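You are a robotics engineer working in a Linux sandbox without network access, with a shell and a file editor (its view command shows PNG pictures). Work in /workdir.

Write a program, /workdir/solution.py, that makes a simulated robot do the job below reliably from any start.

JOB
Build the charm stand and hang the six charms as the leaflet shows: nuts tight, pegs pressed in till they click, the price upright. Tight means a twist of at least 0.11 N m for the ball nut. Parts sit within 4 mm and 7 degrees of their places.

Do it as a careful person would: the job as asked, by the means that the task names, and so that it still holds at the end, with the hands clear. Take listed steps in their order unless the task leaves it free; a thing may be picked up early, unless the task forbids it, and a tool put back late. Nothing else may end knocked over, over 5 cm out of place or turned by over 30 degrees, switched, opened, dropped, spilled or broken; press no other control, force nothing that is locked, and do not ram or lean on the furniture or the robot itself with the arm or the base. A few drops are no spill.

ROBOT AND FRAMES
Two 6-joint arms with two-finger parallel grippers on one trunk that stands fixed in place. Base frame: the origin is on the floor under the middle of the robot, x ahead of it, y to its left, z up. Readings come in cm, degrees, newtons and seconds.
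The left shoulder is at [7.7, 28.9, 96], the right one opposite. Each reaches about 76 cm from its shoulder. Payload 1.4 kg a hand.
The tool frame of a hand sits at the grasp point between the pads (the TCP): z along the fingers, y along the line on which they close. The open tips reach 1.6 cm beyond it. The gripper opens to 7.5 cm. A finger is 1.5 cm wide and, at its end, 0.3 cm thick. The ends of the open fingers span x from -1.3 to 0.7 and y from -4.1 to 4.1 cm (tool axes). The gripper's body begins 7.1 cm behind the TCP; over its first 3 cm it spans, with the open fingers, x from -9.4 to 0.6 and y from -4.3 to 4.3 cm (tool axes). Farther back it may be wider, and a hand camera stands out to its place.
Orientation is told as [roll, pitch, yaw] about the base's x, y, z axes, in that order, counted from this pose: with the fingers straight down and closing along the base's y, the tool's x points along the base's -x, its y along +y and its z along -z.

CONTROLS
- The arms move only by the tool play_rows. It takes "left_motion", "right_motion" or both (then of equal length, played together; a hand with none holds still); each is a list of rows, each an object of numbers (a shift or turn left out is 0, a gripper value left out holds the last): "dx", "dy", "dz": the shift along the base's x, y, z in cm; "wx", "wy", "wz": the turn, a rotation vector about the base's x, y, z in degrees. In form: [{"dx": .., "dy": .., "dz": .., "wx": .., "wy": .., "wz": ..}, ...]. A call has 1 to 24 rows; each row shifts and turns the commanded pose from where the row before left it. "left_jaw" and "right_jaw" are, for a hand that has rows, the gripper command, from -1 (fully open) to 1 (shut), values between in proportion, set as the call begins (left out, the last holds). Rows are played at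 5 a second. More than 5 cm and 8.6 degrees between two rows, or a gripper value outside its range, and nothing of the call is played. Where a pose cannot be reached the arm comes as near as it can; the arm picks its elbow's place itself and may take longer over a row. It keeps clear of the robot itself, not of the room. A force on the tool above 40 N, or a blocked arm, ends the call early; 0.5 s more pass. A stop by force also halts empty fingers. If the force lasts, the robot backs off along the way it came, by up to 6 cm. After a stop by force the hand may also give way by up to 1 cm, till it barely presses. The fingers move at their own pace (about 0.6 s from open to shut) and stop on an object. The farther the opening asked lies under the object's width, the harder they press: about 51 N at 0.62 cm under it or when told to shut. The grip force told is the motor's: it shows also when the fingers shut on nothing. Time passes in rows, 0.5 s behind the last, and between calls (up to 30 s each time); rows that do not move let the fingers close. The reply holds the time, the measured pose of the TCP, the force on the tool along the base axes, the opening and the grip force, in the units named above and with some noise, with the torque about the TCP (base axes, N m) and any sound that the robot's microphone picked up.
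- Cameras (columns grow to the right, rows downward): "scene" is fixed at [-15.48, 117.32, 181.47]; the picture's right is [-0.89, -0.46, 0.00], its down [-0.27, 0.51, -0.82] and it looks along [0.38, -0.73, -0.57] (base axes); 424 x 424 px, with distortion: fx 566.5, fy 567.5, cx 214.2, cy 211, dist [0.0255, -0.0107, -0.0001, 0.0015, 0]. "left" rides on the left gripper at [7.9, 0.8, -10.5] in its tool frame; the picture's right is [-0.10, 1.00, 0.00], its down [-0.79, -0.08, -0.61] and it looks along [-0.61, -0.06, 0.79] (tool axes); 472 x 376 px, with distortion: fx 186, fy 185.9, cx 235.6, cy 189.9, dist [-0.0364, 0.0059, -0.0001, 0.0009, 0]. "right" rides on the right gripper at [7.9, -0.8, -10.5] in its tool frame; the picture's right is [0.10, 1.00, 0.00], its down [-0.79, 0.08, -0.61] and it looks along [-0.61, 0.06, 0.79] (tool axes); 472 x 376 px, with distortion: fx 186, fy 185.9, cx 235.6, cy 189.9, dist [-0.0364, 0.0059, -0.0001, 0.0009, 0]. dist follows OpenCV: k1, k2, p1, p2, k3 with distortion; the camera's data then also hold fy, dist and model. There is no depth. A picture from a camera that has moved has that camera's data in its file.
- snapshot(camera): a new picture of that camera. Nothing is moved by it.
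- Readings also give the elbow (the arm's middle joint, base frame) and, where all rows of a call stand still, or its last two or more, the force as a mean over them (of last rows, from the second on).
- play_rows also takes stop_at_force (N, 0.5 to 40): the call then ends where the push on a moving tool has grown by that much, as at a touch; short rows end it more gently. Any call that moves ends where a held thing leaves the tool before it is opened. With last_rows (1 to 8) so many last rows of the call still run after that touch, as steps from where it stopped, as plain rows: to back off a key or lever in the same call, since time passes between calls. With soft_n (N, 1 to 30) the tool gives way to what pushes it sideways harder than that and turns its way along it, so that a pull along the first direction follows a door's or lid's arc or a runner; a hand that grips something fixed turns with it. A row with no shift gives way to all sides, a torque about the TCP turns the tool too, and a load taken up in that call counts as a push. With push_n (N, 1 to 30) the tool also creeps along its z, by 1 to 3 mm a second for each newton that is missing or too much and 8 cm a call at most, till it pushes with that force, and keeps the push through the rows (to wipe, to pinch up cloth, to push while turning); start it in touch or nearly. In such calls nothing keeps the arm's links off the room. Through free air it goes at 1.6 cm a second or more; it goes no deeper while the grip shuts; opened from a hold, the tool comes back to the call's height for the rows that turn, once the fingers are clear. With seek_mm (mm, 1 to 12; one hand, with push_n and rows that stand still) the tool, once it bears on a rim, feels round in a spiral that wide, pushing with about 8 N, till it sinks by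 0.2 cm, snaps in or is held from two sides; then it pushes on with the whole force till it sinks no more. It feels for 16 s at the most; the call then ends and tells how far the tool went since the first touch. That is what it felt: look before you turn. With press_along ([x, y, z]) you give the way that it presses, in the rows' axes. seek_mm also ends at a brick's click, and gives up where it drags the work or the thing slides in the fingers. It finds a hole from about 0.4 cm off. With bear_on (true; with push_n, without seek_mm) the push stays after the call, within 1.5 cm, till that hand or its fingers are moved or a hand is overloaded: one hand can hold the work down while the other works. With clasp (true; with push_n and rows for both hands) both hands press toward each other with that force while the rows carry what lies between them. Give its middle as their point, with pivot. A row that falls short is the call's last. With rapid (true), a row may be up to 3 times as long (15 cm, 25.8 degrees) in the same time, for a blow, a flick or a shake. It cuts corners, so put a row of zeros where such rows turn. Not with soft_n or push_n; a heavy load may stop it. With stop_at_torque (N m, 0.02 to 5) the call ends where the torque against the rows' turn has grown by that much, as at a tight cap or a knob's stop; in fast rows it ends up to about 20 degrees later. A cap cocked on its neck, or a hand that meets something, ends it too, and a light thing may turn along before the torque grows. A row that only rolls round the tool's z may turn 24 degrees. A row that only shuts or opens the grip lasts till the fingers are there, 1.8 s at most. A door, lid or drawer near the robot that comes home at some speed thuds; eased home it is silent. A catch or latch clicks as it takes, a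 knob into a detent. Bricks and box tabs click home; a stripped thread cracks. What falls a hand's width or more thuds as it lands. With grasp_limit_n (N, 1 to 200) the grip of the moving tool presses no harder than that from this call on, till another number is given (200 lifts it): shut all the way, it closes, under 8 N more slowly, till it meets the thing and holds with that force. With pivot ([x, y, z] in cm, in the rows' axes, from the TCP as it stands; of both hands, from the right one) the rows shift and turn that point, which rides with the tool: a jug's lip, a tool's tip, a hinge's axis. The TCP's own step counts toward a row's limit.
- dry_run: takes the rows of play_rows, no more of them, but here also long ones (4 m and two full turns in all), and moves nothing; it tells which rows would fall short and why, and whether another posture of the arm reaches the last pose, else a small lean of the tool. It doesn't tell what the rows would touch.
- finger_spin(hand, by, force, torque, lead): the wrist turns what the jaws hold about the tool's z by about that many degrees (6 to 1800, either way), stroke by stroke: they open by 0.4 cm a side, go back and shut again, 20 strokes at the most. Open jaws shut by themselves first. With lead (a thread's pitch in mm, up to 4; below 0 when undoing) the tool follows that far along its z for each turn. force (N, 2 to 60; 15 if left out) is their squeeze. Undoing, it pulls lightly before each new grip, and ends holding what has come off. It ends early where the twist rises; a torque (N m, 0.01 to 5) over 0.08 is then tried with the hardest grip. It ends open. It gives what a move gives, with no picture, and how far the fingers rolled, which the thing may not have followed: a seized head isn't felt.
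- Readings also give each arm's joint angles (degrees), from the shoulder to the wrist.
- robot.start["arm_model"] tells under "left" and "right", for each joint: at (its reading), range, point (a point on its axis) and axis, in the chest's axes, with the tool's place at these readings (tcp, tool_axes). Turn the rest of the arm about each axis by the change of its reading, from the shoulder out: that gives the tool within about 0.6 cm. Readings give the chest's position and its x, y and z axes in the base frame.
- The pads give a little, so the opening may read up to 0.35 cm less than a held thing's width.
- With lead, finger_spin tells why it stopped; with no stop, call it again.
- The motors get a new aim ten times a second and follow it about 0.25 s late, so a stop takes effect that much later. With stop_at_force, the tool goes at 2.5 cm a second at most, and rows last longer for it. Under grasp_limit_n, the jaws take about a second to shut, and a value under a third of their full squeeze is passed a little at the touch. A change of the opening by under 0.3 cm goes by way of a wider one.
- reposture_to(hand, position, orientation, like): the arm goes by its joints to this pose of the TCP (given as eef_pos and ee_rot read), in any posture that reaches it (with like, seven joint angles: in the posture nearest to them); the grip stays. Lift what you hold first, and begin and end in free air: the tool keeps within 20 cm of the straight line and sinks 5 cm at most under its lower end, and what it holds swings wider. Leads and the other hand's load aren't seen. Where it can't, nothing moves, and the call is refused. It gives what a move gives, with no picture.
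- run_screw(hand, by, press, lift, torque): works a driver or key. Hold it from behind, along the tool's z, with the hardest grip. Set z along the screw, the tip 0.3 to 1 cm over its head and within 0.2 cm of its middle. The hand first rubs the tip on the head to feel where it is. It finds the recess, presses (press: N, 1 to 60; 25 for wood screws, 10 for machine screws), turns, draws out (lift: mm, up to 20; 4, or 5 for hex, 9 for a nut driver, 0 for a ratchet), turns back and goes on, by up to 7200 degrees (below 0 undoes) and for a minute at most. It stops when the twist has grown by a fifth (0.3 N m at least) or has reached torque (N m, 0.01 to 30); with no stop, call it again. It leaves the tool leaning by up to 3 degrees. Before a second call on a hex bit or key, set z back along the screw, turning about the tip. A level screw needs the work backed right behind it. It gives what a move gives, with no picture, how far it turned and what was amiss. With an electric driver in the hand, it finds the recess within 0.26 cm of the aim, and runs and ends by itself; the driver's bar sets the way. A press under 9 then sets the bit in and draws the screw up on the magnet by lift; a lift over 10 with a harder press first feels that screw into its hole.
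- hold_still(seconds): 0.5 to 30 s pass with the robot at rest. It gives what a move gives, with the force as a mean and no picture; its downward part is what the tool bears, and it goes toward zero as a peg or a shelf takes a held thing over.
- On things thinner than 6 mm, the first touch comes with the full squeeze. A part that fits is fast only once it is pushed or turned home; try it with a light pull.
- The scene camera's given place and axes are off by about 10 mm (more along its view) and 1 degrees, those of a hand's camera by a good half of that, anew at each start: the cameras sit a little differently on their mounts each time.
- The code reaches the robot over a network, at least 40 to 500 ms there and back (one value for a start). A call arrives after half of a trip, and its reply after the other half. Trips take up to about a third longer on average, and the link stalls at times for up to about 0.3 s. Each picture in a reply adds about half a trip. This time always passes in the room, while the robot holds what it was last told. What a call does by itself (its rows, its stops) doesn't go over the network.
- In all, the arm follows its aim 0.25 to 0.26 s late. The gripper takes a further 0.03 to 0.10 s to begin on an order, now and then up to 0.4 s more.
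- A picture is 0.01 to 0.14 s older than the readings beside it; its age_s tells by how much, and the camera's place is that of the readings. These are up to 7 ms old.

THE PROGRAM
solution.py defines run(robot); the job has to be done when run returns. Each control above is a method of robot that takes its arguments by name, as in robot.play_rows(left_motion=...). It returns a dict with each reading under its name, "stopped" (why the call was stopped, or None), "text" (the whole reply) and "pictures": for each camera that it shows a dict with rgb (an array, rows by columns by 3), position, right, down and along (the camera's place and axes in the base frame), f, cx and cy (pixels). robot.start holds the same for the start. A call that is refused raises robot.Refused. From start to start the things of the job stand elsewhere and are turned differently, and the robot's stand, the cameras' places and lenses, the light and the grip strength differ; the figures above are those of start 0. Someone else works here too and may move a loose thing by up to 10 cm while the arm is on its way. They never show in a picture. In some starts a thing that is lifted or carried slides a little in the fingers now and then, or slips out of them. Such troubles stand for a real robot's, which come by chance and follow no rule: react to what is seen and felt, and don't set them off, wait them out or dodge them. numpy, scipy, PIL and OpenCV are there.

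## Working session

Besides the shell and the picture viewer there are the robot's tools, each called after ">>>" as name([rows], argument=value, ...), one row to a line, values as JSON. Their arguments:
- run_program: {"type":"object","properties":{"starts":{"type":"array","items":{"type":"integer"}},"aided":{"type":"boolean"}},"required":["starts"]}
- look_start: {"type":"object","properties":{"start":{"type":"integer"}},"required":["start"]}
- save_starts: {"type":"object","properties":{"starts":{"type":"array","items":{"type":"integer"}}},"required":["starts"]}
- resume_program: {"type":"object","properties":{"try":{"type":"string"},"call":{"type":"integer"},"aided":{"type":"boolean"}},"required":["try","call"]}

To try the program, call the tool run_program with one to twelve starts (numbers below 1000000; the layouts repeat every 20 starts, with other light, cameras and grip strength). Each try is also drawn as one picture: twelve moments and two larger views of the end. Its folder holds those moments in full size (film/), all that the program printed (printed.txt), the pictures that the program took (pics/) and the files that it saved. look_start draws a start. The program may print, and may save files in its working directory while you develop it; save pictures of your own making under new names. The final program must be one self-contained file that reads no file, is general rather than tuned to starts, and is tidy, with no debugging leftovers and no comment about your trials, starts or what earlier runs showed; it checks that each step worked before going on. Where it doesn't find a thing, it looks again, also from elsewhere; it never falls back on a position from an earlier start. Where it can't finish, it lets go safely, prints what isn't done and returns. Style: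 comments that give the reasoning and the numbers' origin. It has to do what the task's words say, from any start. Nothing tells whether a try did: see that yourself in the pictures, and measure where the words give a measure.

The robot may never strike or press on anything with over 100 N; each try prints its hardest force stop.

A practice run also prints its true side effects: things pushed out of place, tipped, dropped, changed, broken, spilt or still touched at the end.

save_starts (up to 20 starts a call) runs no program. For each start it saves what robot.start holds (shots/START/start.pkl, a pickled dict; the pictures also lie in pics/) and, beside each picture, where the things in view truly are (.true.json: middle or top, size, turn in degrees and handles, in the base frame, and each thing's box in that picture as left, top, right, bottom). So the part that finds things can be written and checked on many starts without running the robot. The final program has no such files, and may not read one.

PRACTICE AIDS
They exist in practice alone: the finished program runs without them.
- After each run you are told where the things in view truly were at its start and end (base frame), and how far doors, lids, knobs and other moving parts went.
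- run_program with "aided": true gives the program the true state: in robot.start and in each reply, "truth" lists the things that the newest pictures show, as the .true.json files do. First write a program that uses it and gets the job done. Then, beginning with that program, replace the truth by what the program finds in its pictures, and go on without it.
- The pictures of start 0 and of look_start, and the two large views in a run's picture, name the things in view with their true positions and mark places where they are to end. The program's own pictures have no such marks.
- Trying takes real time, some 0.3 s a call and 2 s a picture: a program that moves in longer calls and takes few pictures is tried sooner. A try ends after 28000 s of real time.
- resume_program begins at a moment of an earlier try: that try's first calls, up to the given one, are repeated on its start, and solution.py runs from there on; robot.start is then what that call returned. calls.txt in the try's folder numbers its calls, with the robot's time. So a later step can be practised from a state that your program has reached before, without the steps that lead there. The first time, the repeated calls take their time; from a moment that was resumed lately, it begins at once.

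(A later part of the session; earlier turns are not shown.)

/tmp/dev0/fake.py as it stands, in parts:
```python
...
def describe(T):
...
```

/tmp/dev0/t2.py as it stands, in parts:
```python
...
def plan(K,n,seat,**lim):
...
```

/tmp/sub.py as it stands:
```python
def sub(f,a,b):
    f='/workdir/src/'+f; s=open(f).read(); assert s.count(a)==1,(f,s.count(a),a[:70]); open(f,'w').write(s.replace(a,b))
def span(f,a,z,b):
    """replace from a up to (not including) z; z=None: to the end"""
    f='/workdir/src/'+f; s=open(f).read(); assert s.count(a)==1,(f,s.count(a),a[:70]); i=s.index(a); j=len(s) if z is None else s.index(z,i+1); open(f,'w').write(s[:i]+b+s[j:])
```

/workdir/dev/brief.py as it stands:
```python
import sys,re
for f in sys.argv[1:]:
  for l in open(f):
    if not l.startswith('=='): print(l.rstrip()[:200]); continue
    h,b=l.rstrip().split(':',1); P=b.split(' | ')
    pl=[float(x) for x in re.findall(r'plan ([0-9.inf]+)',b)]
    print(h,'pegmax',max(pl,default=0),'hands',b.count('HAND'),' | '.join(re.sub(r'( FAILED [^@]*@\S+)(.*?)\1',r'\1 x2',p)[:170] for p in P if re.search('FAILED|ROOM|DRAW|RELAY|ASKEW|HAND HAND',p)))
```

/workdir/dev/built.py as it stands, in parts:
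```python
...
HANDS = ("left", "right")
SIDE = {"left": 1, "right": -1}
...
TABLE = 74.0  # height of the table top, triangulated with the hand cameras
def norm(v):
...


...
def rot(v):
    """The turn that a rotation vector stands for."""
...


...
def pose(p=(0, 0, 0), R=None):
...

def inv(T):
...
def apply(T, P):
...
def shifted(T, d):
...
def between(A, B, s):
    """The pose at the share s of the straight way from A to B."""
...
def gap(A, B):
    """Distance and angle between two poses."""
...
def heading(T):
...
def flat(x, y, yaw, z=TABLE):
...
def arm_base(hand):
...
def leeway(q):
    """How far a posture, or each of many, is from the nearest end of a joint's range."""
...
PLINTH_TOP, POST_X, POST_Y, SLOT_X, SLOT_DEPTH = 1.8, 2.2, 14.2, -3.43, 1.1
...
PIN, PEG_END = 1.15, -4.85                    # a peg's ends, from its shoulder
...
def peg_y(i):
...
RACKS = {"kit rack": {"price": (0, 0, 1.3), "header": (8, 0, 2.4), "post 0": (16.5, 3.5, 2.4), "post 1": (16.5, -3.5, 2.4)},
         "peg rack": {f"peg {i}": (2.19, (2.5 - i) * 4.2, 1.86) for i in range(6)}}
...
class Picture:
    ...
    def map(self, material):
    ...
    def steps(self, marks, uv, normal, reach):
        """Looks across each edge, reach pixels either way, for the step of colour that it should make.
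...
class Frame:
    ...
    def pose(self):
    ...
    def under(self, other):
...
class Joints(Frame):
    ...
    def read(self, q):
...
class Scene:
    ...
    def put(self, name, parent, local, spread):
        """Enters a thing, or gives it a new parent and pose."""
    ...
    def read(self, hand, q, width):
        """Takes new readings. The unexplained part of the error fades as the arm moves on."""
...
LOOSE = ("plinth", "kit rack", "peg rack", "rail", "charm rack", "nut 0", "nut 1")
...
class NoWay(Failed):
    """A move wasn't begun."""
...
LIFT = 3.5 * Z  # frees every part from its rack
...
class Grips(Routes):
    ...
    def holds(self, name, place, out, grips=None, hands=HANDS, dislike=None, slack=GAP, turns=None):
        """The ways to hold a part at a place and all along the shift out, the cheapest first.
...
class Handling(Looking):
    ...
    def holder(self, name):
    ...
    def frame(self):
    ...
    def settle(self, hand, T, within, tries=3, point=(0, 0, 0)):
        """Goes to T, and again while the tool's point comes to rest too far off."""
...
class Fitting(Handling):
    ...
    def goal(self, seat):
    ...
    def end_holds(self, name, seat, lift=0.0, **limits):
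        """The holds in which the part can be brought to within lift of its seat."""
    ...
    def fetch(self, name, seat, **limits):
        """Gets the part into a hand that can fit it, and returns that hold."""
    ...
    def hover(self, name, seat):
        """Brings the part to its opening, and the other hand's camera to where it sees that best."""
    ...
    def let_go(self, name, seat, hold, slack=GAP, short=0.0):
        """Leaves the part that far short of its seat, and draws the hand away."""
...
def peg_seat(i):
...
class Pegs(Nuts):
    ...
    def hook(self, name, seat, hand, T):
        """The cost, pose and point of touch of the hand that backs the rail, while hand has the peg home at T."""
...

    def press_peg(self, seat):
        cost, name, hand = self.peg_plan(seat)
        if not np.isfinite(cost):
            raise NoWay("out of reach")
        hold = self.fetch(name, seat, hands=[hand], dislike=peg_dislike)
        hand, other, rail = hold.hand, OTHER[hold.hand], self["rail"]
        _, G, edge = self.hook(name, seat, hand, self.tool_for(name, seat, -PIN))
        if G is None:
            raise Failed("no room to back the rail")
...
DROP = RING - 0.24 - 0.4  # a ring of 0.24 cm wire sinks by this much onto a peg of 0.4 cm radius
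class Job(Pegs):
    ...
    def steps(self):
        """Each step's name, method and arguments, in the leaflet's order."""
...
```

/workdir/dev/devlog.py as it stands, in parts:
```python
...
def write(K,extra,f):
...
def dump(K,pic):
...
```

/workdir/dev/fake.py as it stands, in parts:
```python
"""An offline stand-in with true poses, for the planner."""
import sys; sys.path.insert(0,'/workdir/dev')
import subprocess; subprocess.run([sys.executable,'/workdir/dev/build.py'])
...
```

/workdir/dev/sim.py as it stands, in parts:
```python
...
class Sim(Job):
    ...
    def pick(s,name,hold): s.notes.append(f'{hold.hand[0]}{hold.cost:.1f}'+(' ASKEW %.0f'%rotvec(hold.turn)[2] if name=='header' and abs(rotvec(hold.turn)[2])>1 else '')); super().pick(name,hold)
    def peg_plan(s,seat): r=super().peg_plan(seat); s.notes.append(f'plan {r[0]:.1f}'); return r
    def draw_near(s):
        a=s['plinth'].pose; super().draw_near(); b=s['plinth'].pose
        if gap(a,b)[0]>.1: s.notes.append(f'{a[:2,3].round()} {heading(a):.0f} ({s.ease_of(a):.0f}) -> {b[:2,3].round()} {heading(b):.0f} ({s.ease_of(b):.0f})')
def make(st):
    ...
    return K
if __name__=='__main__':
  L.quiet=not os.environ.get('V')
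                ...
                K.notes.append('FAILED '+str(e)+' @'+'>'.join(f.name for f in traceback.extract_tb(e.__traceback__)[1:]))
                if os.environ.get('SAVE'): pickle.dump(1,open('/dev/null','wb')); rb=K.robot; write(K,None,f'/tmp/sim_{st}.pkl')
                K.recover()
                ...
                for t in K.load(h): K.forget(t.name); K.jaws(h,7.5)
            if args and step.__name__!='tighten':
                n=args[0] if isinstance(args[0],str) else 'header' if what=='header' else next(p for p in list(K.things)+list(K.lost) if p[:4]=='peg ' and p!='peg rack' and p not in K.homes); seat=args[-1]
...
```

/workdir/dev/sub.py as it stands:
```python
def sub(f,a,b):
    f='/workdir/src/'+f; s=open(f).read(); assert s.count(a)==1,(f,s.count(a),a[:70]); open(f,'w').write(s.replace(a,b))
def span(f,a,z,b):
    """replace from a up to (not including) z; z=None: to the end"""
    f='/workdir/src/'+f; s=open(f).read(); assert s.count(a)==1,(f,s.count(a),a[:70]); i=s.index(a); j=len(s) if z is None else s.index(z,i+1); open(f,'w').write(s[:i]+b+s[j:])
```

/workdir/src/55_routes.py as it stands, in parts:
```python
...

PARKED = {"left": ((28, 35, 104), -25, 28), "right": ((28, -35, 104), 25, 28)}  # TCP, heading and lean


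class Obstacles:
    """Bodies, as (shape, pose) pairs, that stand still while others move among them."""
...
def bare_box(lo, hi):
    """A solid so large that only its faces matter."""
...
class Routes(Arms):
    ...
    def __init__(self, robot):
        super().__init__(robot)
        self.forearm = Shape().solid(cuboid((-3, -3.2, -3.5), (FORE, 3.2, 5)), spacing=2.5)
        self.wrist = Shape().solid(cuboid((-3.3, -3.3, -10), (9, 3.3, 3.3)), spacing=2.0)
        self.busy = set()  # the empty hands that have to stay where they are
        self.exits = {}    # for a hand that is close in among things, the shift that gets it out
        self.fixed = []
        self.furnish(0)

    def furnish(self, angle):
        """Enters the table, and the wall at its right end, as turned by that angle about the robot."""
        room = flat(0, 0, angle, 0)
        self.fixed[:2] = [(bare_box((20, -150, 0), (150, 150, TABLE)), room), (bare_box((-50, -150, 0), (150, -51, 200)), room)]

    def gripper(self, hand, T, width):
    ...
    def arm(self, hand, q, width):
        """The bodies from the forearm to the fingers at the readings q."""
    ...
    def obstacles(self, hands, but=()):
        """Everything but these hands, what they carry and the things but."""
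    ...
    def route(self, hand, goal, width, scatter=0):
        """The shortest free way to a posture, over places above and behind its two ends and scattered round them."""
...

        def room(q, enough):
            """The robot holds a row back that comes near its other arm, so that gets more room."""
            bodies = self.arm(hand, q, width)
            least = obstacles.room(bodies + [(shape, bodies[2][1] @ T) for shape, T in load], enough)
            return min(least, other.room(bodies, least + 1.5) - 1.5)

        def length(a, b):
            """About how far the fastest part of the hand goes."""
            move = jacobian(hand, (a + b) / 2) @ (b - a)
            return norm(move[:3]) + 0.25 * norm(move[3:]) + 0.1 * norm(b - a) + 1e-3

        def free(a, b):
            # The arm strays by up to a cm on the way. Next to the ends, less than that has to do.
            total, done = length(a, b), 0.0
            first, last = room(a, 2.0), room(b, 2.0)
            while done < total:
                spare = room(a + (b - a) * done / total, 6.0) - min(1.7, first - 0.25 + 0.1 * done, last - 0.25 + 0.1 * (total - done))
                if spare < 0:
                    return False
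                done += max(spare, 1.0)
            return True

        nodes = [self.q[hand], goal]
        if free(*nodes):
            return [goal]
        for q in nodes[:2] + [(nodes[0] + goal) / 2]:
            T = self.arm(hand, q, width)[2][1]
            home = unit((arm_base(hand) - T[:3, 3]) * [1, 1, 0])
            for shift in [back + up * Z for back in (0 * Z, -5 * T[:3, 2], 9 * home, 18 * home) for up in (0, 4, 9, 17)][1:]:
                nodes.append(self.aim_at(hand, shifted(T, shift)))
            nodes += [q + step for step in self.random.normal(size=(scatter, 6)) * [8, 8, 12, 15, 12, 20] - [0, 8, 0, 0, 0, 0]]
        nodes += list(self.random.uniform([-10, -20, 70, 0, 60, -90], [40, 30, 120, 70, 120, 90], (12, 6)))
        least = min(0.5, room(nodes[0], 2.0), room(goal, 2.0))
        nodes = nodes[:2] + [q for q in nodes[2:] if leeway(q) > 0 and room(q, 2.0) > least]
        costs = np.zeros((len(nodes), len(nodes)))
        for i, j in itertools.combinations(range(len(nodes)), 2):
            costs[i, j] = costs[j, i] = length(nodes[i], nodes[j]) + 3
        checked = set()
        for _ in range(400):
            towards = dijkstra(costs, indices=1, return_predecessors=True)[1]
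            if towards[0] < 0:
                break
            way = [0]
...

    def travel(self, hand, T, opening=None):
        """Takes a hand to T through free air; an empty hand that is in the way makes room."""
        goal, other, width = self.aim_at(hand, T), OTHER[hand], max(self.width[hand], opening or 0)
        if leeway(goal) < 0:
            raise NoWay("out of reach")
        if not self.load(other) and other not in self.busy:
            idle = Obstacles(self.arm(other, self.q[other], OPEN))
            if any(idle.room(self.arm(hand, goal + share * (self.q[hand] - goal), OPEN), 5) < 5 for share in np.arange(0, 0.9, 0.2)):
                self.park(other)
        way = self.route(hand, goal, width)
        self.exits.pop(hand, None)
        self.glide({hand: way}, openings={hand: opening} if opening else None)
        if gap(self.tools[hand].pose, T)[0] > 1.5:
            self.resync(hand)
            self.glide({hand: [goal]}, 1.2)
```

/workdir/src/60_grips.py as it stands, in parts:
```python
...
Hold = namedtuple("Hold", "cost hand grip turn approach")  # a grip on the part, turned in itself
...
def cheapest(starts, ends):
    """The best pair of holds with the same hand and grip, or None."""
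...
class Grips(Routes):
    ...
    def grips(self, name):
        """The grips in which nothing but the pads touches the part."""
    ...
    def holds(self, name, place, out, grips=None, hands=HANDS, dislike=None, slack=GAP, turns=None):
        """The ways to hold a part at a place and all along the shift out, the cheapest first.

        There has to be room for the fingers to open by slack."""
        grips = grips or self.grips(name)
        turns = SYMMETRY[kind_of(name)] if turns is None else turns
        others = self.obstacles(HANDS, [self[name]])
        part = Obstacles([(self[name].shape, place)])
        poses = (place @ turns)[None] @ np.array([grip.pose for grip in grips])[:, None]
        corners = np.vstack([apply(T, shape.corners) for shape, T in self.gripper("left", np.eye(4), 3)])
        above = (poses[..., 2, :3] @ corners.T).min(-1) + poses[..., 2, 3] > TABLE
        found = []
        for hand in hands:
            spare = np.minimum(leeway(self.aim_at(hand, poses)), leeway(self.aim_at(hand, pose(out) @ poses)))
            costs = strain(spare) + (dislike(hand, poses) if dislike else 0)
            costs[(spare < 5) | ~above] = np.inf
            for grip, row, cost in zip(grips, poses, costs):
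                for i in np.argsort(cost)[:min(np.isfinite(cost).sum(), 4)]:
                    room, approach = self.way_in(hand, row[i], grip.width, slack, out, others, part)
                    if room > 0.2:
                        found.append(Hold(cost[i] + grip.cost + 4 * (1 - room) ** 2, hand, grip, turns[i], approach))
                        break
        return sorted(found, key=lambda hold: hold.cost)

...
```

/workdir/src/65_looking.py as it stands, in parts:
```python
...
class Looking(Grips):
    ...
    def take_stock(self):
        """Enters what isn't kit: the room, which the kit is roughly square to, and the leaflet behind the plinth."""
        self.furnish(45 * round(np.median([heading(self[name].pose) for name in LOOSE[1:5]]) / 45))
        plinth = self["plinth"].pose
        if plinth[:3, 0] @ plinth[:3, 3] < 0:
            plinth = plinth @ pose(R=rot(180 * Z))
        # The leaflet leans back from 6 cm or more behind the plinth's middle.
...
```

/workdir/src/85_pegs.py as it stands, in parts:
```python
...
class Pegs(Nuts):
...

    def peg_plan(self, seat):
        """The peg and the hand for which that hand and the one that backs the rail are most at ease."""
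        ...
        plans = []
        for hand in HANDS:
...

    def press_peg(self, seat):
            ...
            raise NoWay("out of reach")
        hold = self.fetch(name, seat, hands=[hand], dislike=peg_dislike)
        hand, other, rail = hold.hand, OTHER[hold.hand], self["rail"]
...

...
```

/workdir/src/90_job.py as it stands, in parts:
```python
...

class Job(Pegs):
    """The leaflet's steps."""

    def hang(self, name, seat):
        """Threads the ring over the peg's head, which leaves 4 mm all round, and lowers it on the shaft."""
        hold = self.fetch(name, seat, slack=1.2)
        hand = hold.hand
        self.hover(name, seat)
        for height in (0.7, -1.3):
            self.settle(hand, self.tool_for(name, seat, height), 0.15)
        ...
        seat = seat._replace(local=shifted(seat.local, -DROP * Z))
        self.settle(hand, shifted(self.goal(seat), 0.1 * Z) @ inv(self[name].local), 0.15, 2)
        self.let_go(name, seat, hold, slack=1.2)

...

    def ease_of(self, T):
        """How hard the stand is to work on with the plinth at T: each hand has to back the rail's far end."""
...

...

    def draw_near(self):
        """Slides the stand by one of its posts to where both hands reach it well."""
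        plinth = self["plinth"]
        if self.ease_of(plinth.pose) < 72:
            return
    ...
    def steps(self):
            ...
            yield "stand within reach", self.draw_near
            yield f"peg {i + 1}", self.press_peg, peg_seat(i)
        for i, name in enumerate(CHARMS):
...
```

View /workdir/v/a.png

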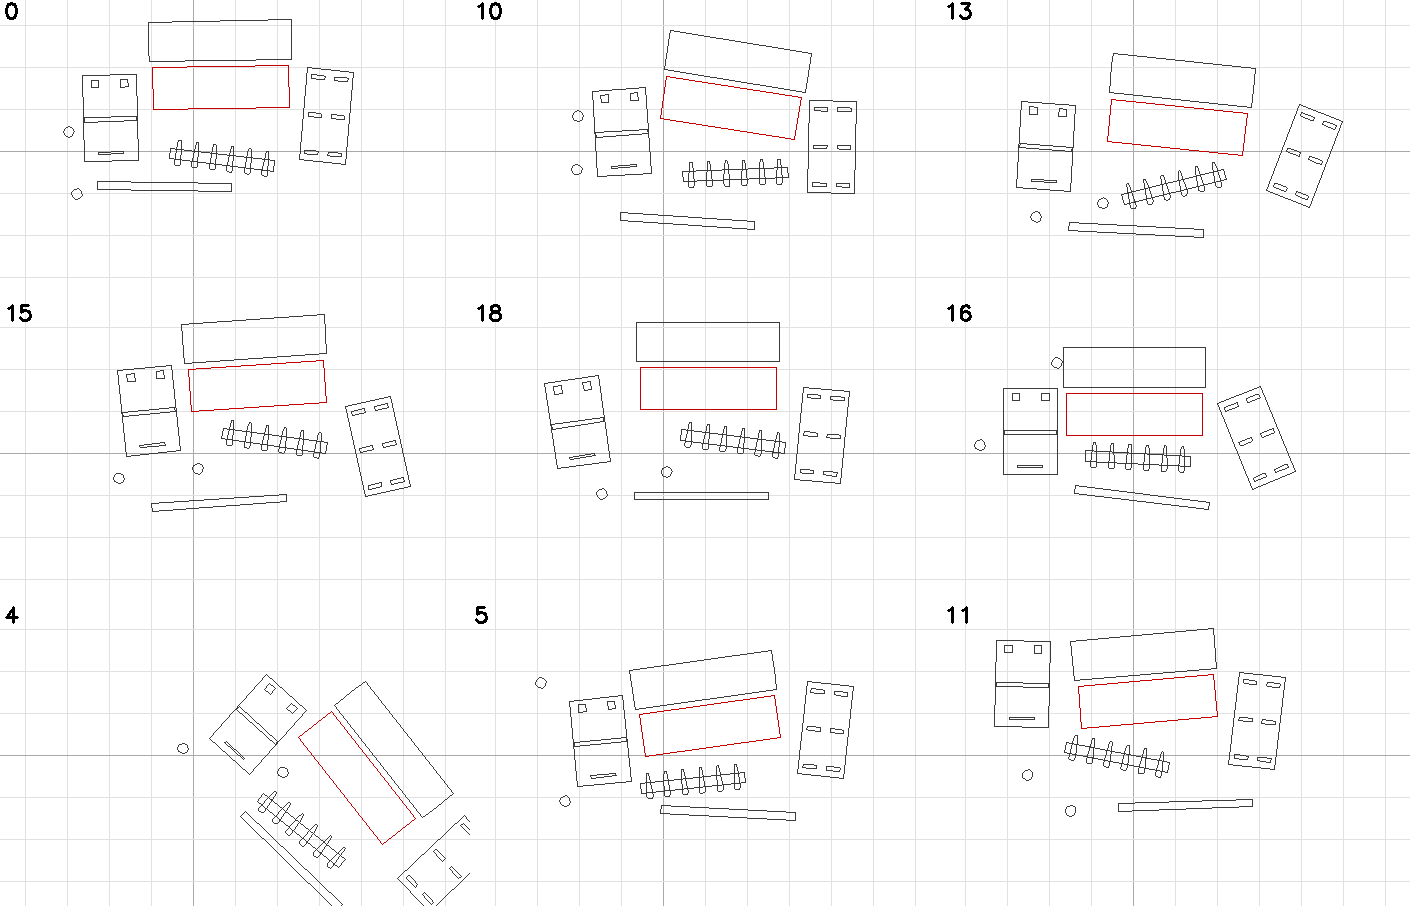

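```bash
cd /workdir; python3 - <<'EOF'
import sys; sys.path.insert(0,'/workdir/dev')
from sub import *
sub('55_routes.py','''    def furnish(self, angle):
        """Enters the table, and the wall at its right end, as turned by that angle about the robot."""
        room = flat(0, 0, angle, 0)
        self.fixed[:2] = [(bare_box((20, -150, 0), (150, 150, TABLE)), room), (bare_box((-50, -150, 0), (150, -51, 200)), room)]
''','''    def furnish(self, room, wall):
        """Enters the table, and the wall at its right end, in the room's frame."""
        self.fixed[:2] = [(bare_box((20, -150, 0), (150, 150, TABLE)), room), (bare_box((-50, -150, 0), (150, wall, 200)), room)]
''')
sub('55_routes.py','self.furnish(0)','self.furnish(np.eye(4), WALL)')
sub('55_routes.py','''# TCP, heading and lean
''','''# TCP, heading and lean
WALL = -51.0  # the nearest that the wall may be
''')
sub('65_looking.py','''        self.furnish(45 * round(np.median([heading(self[name].pose) for name in LOOSE[1:5]]) / 45))
''','''        room = flat(0, 0, 45 * round(np.median([heading(self[name].pose) for name in LOOSE[1:5]]) / 45), 0)
        rack = self["charm rack"]
        self.furnish(room, min(WALL, apply(inv(room) @ rack.pose, rack.shape.corners)[:, 1].min() - 4))
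''')
EOF
cat > dev/t10.py <<'EOF'
from sim import *
L.quiet=True
def built_to(st,last):
    K=make(st); z=np.zeros(6); pegs=iter(range(6))
    if st==5: K['plinth'].local=K['plinth'].local@pose(R=rot([0,0,180]))
    for what,step,*args in K.steps():
        if what==last: return K,args
        f=step.__name__
        if f in('tighten','draw_near'): continue
        n='header' if f=='crown' else f'peg {next(pegs)}' if f=='press_peg' else args[0]; seat=args[-1]
        K.put(n,K[seat.base],shifted(seat.local,-DROP*Z*(f=='hang')),z); K.homes[n]=seat.local
if __name__=='__main__':
  for st in map(int,sys.argv[1:]):
    K,_=built_to(st,'peg 1')
    for hand in HANDS:
        print(st,hand,'picks',[sorted({round(math.degrees(math.acos(h.grip.pose[0,2]))) for h in K.holds(f'peg {j}',K[f'peg {j}'].pose,LIFT,hands=[hand])}) for j in (0,2,5)])
        for i in (2,4,5):
            seat=peg_seat(i); E=K.end_holds('peg 0',seat,hands=[hand],dislike=peg_dislike); o=[]
            for e in E:
                a=round(math.degrees(math.acos(e.grip.pose[0,2])))
                if 30<=a<=60 and len(o)<4: T=K.goal(seat)@e.turn@e.grip.pose; o.append(f'{a}: c{e.cost:.1f} {describe(T)} hook {K.hook("peg 0",seat,hand,T)[0]:.1f}')
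            print('   hole',i+1,len(E),o)
EOF
python3 dev/t10.py 10 15 4
```

```text
10 left picks [[40, 50], [40, 50], []]
   hole 3 26 ['30: c1.2 y-36 l76 r-63 hook 0.8', '30: c1.2 y-36 l76 r-63 hook 0.8', '40: c1.6 y-45 l71 r-66 hook 0.8', '40: c1.6 y-45 l71 r-66 hook 0.8']
   hole 5 26 ['30: c1.2 y-36 l76 r-63 hook 0.8', '30: c1.2 y-36 l76 r-63 hook 0.8', '40: c1.6 y-45 l71 r-66 hook 0.8', '40: c1.6 y-45 l71 r-66 hook 0.8']
   hole 6 22 ['30: c1.2 y-36 l76 r-63 hook 1.9', '30: c1.2 y-36 l76 r-63 hook 1.9', '40: c1.8 y-48 l80 r-78 hook 1.0', '40: c1.8 y-48 l80 r-78 hook 1.0']
10 right picks [[40, 50], [40, 50, 80, 90, 100], []]
   hole 3 30 ['30: c0.8 y18 l76 r63 hook 4.4', '30: c0.8 y18 l76 r63 hook 4.4', '40: c1.1 y27 l71 r66 hook 4.4', '40: c1.1 y27 l71 r66 hook 4.4']
   hole 5 20 ['30: c0.8 y18 l76 r63 hook inf', '30: c0.8 y18 l76 r63 hook inf', '40: c1.1 y27 l71 r66 hook inf', '40: c1.1 y27 l71 r66 hook inf']
   hole 6 18 ['30: c0.8 y18 l76 r63 hook inf', '30: c0.8 y18 l76 r63 hook inf', '40: c1.1 y27 l71 r66 hook inf', '40: c1.1 y27 l71 r66 hook inf']
15 left picks [[40, 50], [40], []]
   hole 3 24 ['30: c0.9 y-23 l76 r-63 hook 2.5', '30: c0.9 y-23 l76 r-63 hook 2.5', '40: c1.2 y-32 l71 r-66 hook 2.9', '40: c1.2 y-32 l71 r-66 hook 2.9']
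   hole 5 12 ['30: c1.7 y-25 l83 r-77 hook 2.4', '30: c1.7 y-25 l83 r-77 hook 2.4', '40: c2.3 y-36 l90 r-90 hook 2.1', '40: c2.3 y-36 l90 r-90 hook 2.1']
   hole 6 0 []
15 right picks [[40, 50], [40, 50, 80], [40, 50]]
   hole 3 26 ['30: c1.1 y31 l76 r63 hook 6.9', '30: c1.1 y31 l76 r63 hook 6.9', '40: c1.4 y40 l71 r66 hook 6.9', '40: c1.4 y40 l71 r66 hook 6.9']
   hole 5 24 ['30: c1.1 y31 l76 r63 hook inf', '30: c1.1 y31 l76 r63 hook inf', '40: c1.4 y40 l71 r66 hook inf', '40: c1.4 y40 l71 r66 hook inf']
   hole 6 24 ['30: c1.1 y31 l76 r63 hook inf', '30: c1.1 y31 l76 r63 hook inf', '40: c1.4 y40 l71 r66 hook inf', '40: c1.4 y40 l71 r66 hook inf']
4 left picks [[40, 50], [40, 50], [40]]
   hole 3 14 ['30: c1.5 y-22 l90 r-90 hook 0.8', '30: c1.5 y-22 l90 r-90 hook 0.8', '40: c7.2 y-92 l90 r90 hook 0.8', '40: c7.2 y-92 l90 r90 hook 0.8']
   hole 5 12 ['30: c6.9 y-82 l90 r90 hook 0.8', '30: c6.9 y-82 l90 r90 hook 0.8', '40: c7.9 y-92 l90 r90 hook 0.8', '40: c7.9 y-92 l90 r90 hook 0.8']
   hole 6 0 []
4 right picks [[40, 50, 90], [40, 50, 80, 90, 100, 110], []]
   hole 3 20 ['60: c1.6 y-1 l52 r63 hook inf', '60: c1.6 y-1 l52 r63 hook inf', '50: c2.0 y-21 l48 r42 hook inf', '50: c2.0 y-21 l48 r42 hook inf']
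   hole 5 16 ['50: c2.9 y-21 l48 r42 hook inf', '50: c2.9 y-21 l48 r42 hook inf', '40: c3.5 y-40 l52 r19 hook inf', '40: c3.5 y-40 l52 r19 hook inf']
   hole 6 14 ['60: c2.2 y-1 l52 r63 hook inf', '60: c2.2 y-1 l52 r63 hook inf', '50: c3.5 y-21 l48 r42 hook inf', '50: c3.5 y-21 l48 r42 hook inf']
```

```bash
cd /workdir; python3 - <<'EOF'
import sys; sys.path.insert(0,'/workdir/dev')
from sub import *
f='55_routes.py'
span(f,'        def room(q, enough):','        def length(','''        def room(q, enough):
            """The room to the things and to the other arm."""
            bodies = self.arm(hand, q, width)
            carried = [(shape, bodies[2][1] @ T) for shape, T in load]
            return np.array([obstacles.room(bodies + carried, enough), other.room(bodies, enough + 1.5)])

''')
span(f,'            # The arm strays by up to a cm','        nodes = [self.q[hand], goal]','''            # The arm strays by up to a cm on the way, and the robot holds back a row that comes
            # near its other arm. Next to the ends, less room than that calls for has to do.
            total, done = length(a, b), 0.0
            first, last = room(a, 2.0), room(b, 2.0)
            while done < total:
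                needed = np.minimum(first + 0.07 * done, last + 0.07 * (total - done)) - 0.3
                spare = (room(a + (b - a) * done / total, 6.0) - np.clip(needed, np.minimum(first, last) / 2 - 0.05, [1.7, 3.2])).min()
                if spare < 0:
                    return False
                done += max(spare, 1.0)
            return True

''')
sub(f,'for back in (0 * Z, -5 * T[:3, 2], 9 * home, 18 * home)','for back in (0 * Z, -4 * T[:3, 2], -10 * T[:3, 2], 9 * home, 18 * home)')
sub(f,'''        least = min(0.5, room(nodes[0], 2.0), room(goal, 2.0))
        nodes = nodes[:2] + [q for q in nodes[2:] if leeway(q) > 0 and room(q, 2.0) > least]
''','''        least = np.min([[1.0, 2.0], room(nodes[0], 2.0), room(goal, 2.0)], 0)
        nodes = nodes[:2] + [q for q in nodes[2:] if leeway(q) > 0 and (room(q, 2.0) > least).all()]
''')
f='60_grips.py'
sub(f,'min(np.isfinite(cost).sum(), 4)]','min(np.isfinite(cost).sum(), 10)]')

f='85_pegs.py'
span(f,'    def peg_plan(','        hold = self.fetch(name, seat, hands','''    def peg_plan(self, seat, hand):
        """The cost of this hand's doing a hole while the other backs the rail, and the peg to take for it."""
        spare = [name for name in RACKS["peg rack"] if name not in self.homes]
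        spare = [name for name in spare if self.holder(name)] or sorted(spare, key=lambda name: -SIDE[hand] * self[name].pose[1, 3])
        ends = self.end_holds(spare[0], seat, hands=[hand], dislike=peg_dislike)
        for name in spare if ends else ():
            starts = [Hold(0, hand, grip, None, None) for grip in self.grips(name)]
            pair = cheapest(starts if self.holder(name) else self.holds(name, self[name].pose, LIFT, hands=[hand]), ends)
            if pair:
                T = self.goal(seat) @ pair[1].turn @ pair[1].grip.pose
                return pair[0].cost + pair[1].cost + self.hook(name, seat, hand, T)[0], name, hand
        return np.inf, None, hand

    def next_hole(self):
        """The seat, peg and hand to go on with. A hand reaches only some pegs, so what only one can do comes first."""
        done = [self.homes[name][1, 3] for name in RACKS["peg rack"] if name in self.homes]
        seats = [peg_seat(i) for i in range(6) if peg_y(i) not in done]
        plans = [(sorted(self.peg_plan(seat, hand) for hand in HANDS), seat) for seat in seats[:1] + seats[1:][-1:]]
        log("  peg plans", [[(round(float(c), 1), n, h) for c, n, h in p] for p, _ in plans])  #D
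        ((cost, name, hand), _), seat = max(plans, key=lambda plan: (min(plan[0][1][0], 20), plan[0][0][0]))
        if not np.isfinite(cost):
            raise NoWay("out of reach")
        return seat, name, hand

    def press_peg(self):
        seat, name, hand = self.next_hole()
''')
sub(f,'''return np.inf, None, hand''','''return np.inf, "", hand''')

f='90_job.py'
sub(f,'self.press_peg, peg_seat(i)','self.press_peg')
span(f,'    def ease_of(','    def draw_near(','''    def stretch(self, T):
        """With the plinth at T: how far a hand has to reach for the head of the outermost peg on the other's side."""
        return max(norm((apply(T, (POST_X + PEG_END - 1.5, -SIDE[hand] * peg_y(0), 0)) - arm_base(hand))[:2]) for hand in HANDS)

    def better_places(self):
        """Poses, the best first, to which the stand can slide and be easier to reach."""
        plinth = self["plinth"]
        here = plinth.pose
        others = Obstacles(self.fixed[2:] + [(t.shape, t.pose) for t in self.things.values() if not t.under(plinth)])
        least = others.room([(plinth.shape, here)], 1.3) - 0.1
        places = [flat(here[0, 3] + dx, here[1, 3] + dy, heading(here) + turn)
                  for dx in range(-12, 4) for dy in range(-12, 13) for turn in range(-12, 13, 3)]
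        costs = np.array([max(self.stretch(T), REACH - 3) + 0.2 * norm(gap(T, here) * np.array([1, 0.3])) for T in places])
        for i in np.argsort(costs)[:(costs < self.stretch(here) - 0.5).sum()]:
            if all(others.room([(plinth.shape, between(here, places[i], share))], 2) > least for share in (1, 0.7, 0.4, 0.2)):
                yield places[i]

''')
sub(f,'if self.ease_of(plinth.pose) < 72:','if self.stretch(plinth.pose) < REACH:')
sub(f,'''

class Job(''','''REACH = 75.0  # from an arm's base; beyond this its elbow is too nearly straight to press a peg in


class Job(''')
span(f,'''        hold = self.fetch(name, seat, slack=1.2)''','''        self.hover(name, seat)
        for height''','''        # If no grip does for both ends, the ring may also go on a little askew.
        starts = [] if self.holder(name) else self.starts(name)
        for turn in (0, 12, -12, 22, -22):
            askew = seat._replace(local=seat.local @ pose(R=rot(turn * Z)))
            if cheapest(starts, self.end_holds(name, askew, slack=1.2)):
                break
        else:
            askew = seat
        square, seat = seat, askew
        hold = self.fetch(name, seat, slack=1.2)
        hand = hold.hand
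''')
sub(f,'''        self.settle(hand, shifted(self.goal(seat), 0.1 * Z) @ inv(self[name].local), 0.15, 2)
        self.let_go(name, seat, hold, slack=1.2)''','''        self.settle(hand, shifted(self.goal(seat), 0.1 * Z) @ inv(self[name].local), 0.15, 2)
        self.let_go(name, seat, hold, slack=1.2)''')
sub(f,'        square, seat = seat, askew\n','        seat = askew\n')
EOF
python3 - <<'EOF'
s=open('/workdir/dev/sim.py').read()
s=s.replace("""def peg_plan(s,seat): r=super().peg_plan(seat); s.notes.append(f'plan {r[0]:.1f}'); return r""","""def next_hole(s):
        r=super().next_hole(); s.notes.append(f'hole {2.5-r[0].local[1,3]/4.6+1:.0f} {r[1]} plan {s.peg_plan(r[0],r[2])[0]:.1f}'); return r""").replace('ease_of','stretch')
s=s.replace("""pickle.dump(1,open('/dev/null','wb')); rb=K.robot; write(K,None,f'/tmp/sim_{st}.pkl')""","""write(K,getattr(K,'asked',None),f'/tmp/sim_{st}_{what.replace(" ","_")}_{i}.pkl')""").replace("if os.environ.get('SAVE'): ","")
s=s.replace("    def travel(s","    def route(s,*a): s.asked=a; return super().route(*a)\n    def travel(s")
s=s.replace("if args and step.__name__!='tighten':","if args and step.__name__!='tighten' and what[:3]!='peg':")
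open('/workdir/dev/sim.py','w').write(s)
s=open('/workdir/dev/t10.py').read().replace("seat=args[-1]\n","seat=args[-1] if args else peg_seat(int(n[-1]))\n")
open('/workdir/dev/t10.py','w').write(s)
EOF
(timeout 570 python3 dev/sim.py 4 10 15 8 16 1 > /tmp/s0.txt 2>&1 &) ; sleep 2; timeout 565 python3 dev/sim.py 11 12 13 14 18 9 > /tmp/s1.txt 2>&1; sleep 20; python3 dev/brief.py /tmp/s0.txt /tmp/s1.txt
```

```text
== 4 calls 309 looks 224 clock 969 cpu 57 pegmax 0 hands 0 DRAW: [ 44. -39.] -52 (78) -> [ 41. -36.] -61 (72) | nut 1 tight: FAILED out of reach @tighten>tighten>sweep x2 | peg 1: FAILED out of reach @press_peg>next_hole>next_hole x2 | peg 2: FAILED out of reach @press_peg>next_hole>next_hole x2 | peg 3: FAILED out of reach @press_peg>next_hole>next_hole x2 | peg 4: FAILED out of reach @press_peg>next_hole>next_hole x2 | peg 5: FAILED out of reach @press_peg>next_hole>next_hole x2 | peg 6: FAILED out of reach @press_peg>next_hole>next_hole x2
== 10 calls 361 looks 252 clock 1172 cpu 63 pegmax 5.9 hands 3 rail: r1.9 HAND FAILED no free way @bridge>fetch>hand_over>hand_over>reach_in>travel>travel>route>route>route>route HAND | nut 0 started: l1.4 RELAY r1.5 | peg 5: FAILED out of reach @press_peg>next_hole>next_hole x2 | peg 6: FAILED out of reach @press_peg>next_hole>next_hole x2
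== 15 calls 362 looks 245 clock 1124 cpu 66 pegmax 0 hands 8 DRAW: [ 66. -15.] 4 (80) -> [ 64. -15.] -2 (77) | nut 1 started: l0.9 HAND FAILED no way to hold it @start_nut>fetch>chain_of x2 | peg 1: FAILED out of reach @press_peg>next_hole>next_hole x2 | peg 2: FAILED out of reach @press_peg>next_hole>next_hole x2 | peg 3: FAILED out of reach @press_peg>next_hole>next_hole x2 | peg 4: FAILED out of reach @press_peg>next_hole>next_hole x2 | peg 5: FAILED out of reach @press_peg>next_hole>next_hole x2 | peg 6: FAILED out of reach @press_peg>next_hole>next_hole x2 | star: r0.3 HAND HAND | tree: r1.2 HAND HAND | header: l1.1 HAND FAILED no free way @crown>fetch>hand_over>hand_over> x2travel>travel>route>route>route>route ROOM -0.60
== 8 calls 361 looks 253 clock 1166 cpu 57 pegmax 6.8 hands 2 
== 16 calls 361 looks 252 clock 1177 cpu 60 pegmax 7.3 hands 2 nut 0 started: FAILED no way to hold it @start_nut>fetch>chain_of x2
== 1 calls 363 looks 253 clock 1182 cpu 61 pegmax 6.8 hands 2 
== 11 calls 381 looks 259 clock 1241 cpu 55 pegmax 8.8 hands 4 header: l2.7 ASKEW 22 HAND HAND
== 12 calls 402 looks 266 clock 1294 cpu 59 pegmax 8.1 hands 5 star: r0.3 HAND HAND | header: l2.1 ASKEW 7 HAND HAND FAILED no free way @crown>fetch>hand_over>hand_over>park>route>route>route>route
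== 13 calls 373 looks 256 clock 1213 cpu 70 pegmax 6.3 hands 3 
== 14 calls 354 looks 259 clock 1167 cpu 81 pegmax 7.3 hands 2 nut 1 tight: FAILED no free way @tighten>tighten>steady>grab>grab>reach_in>travel>travel>route>route>route>route x2 | nut 0 started: l1.6 RELAY r1.5
== 18 calls 355 looks 258 clock 1140 cpu 57 pegmax 9.0 hands 2 DRAW: [ 65. -11.] 0 (76) -> [64. -7.] -3 (72) | right post: FAILED no way to hold it @install>fetch>chain_of x2 | peg 5: hole 2 peg 4 plan 8.0 r1.9 FAILED out of reach @press_peg>travel>travel hole 3 peg 4 plan 3.3 | peg 6: FAILED out of reach @press_peg>next_hole>next_hole x2
== 9 calls 378 looks 259 clock 1226 cpu 57 pegmax 8.0 hands 4 star: r0.3 HAND HAND
```

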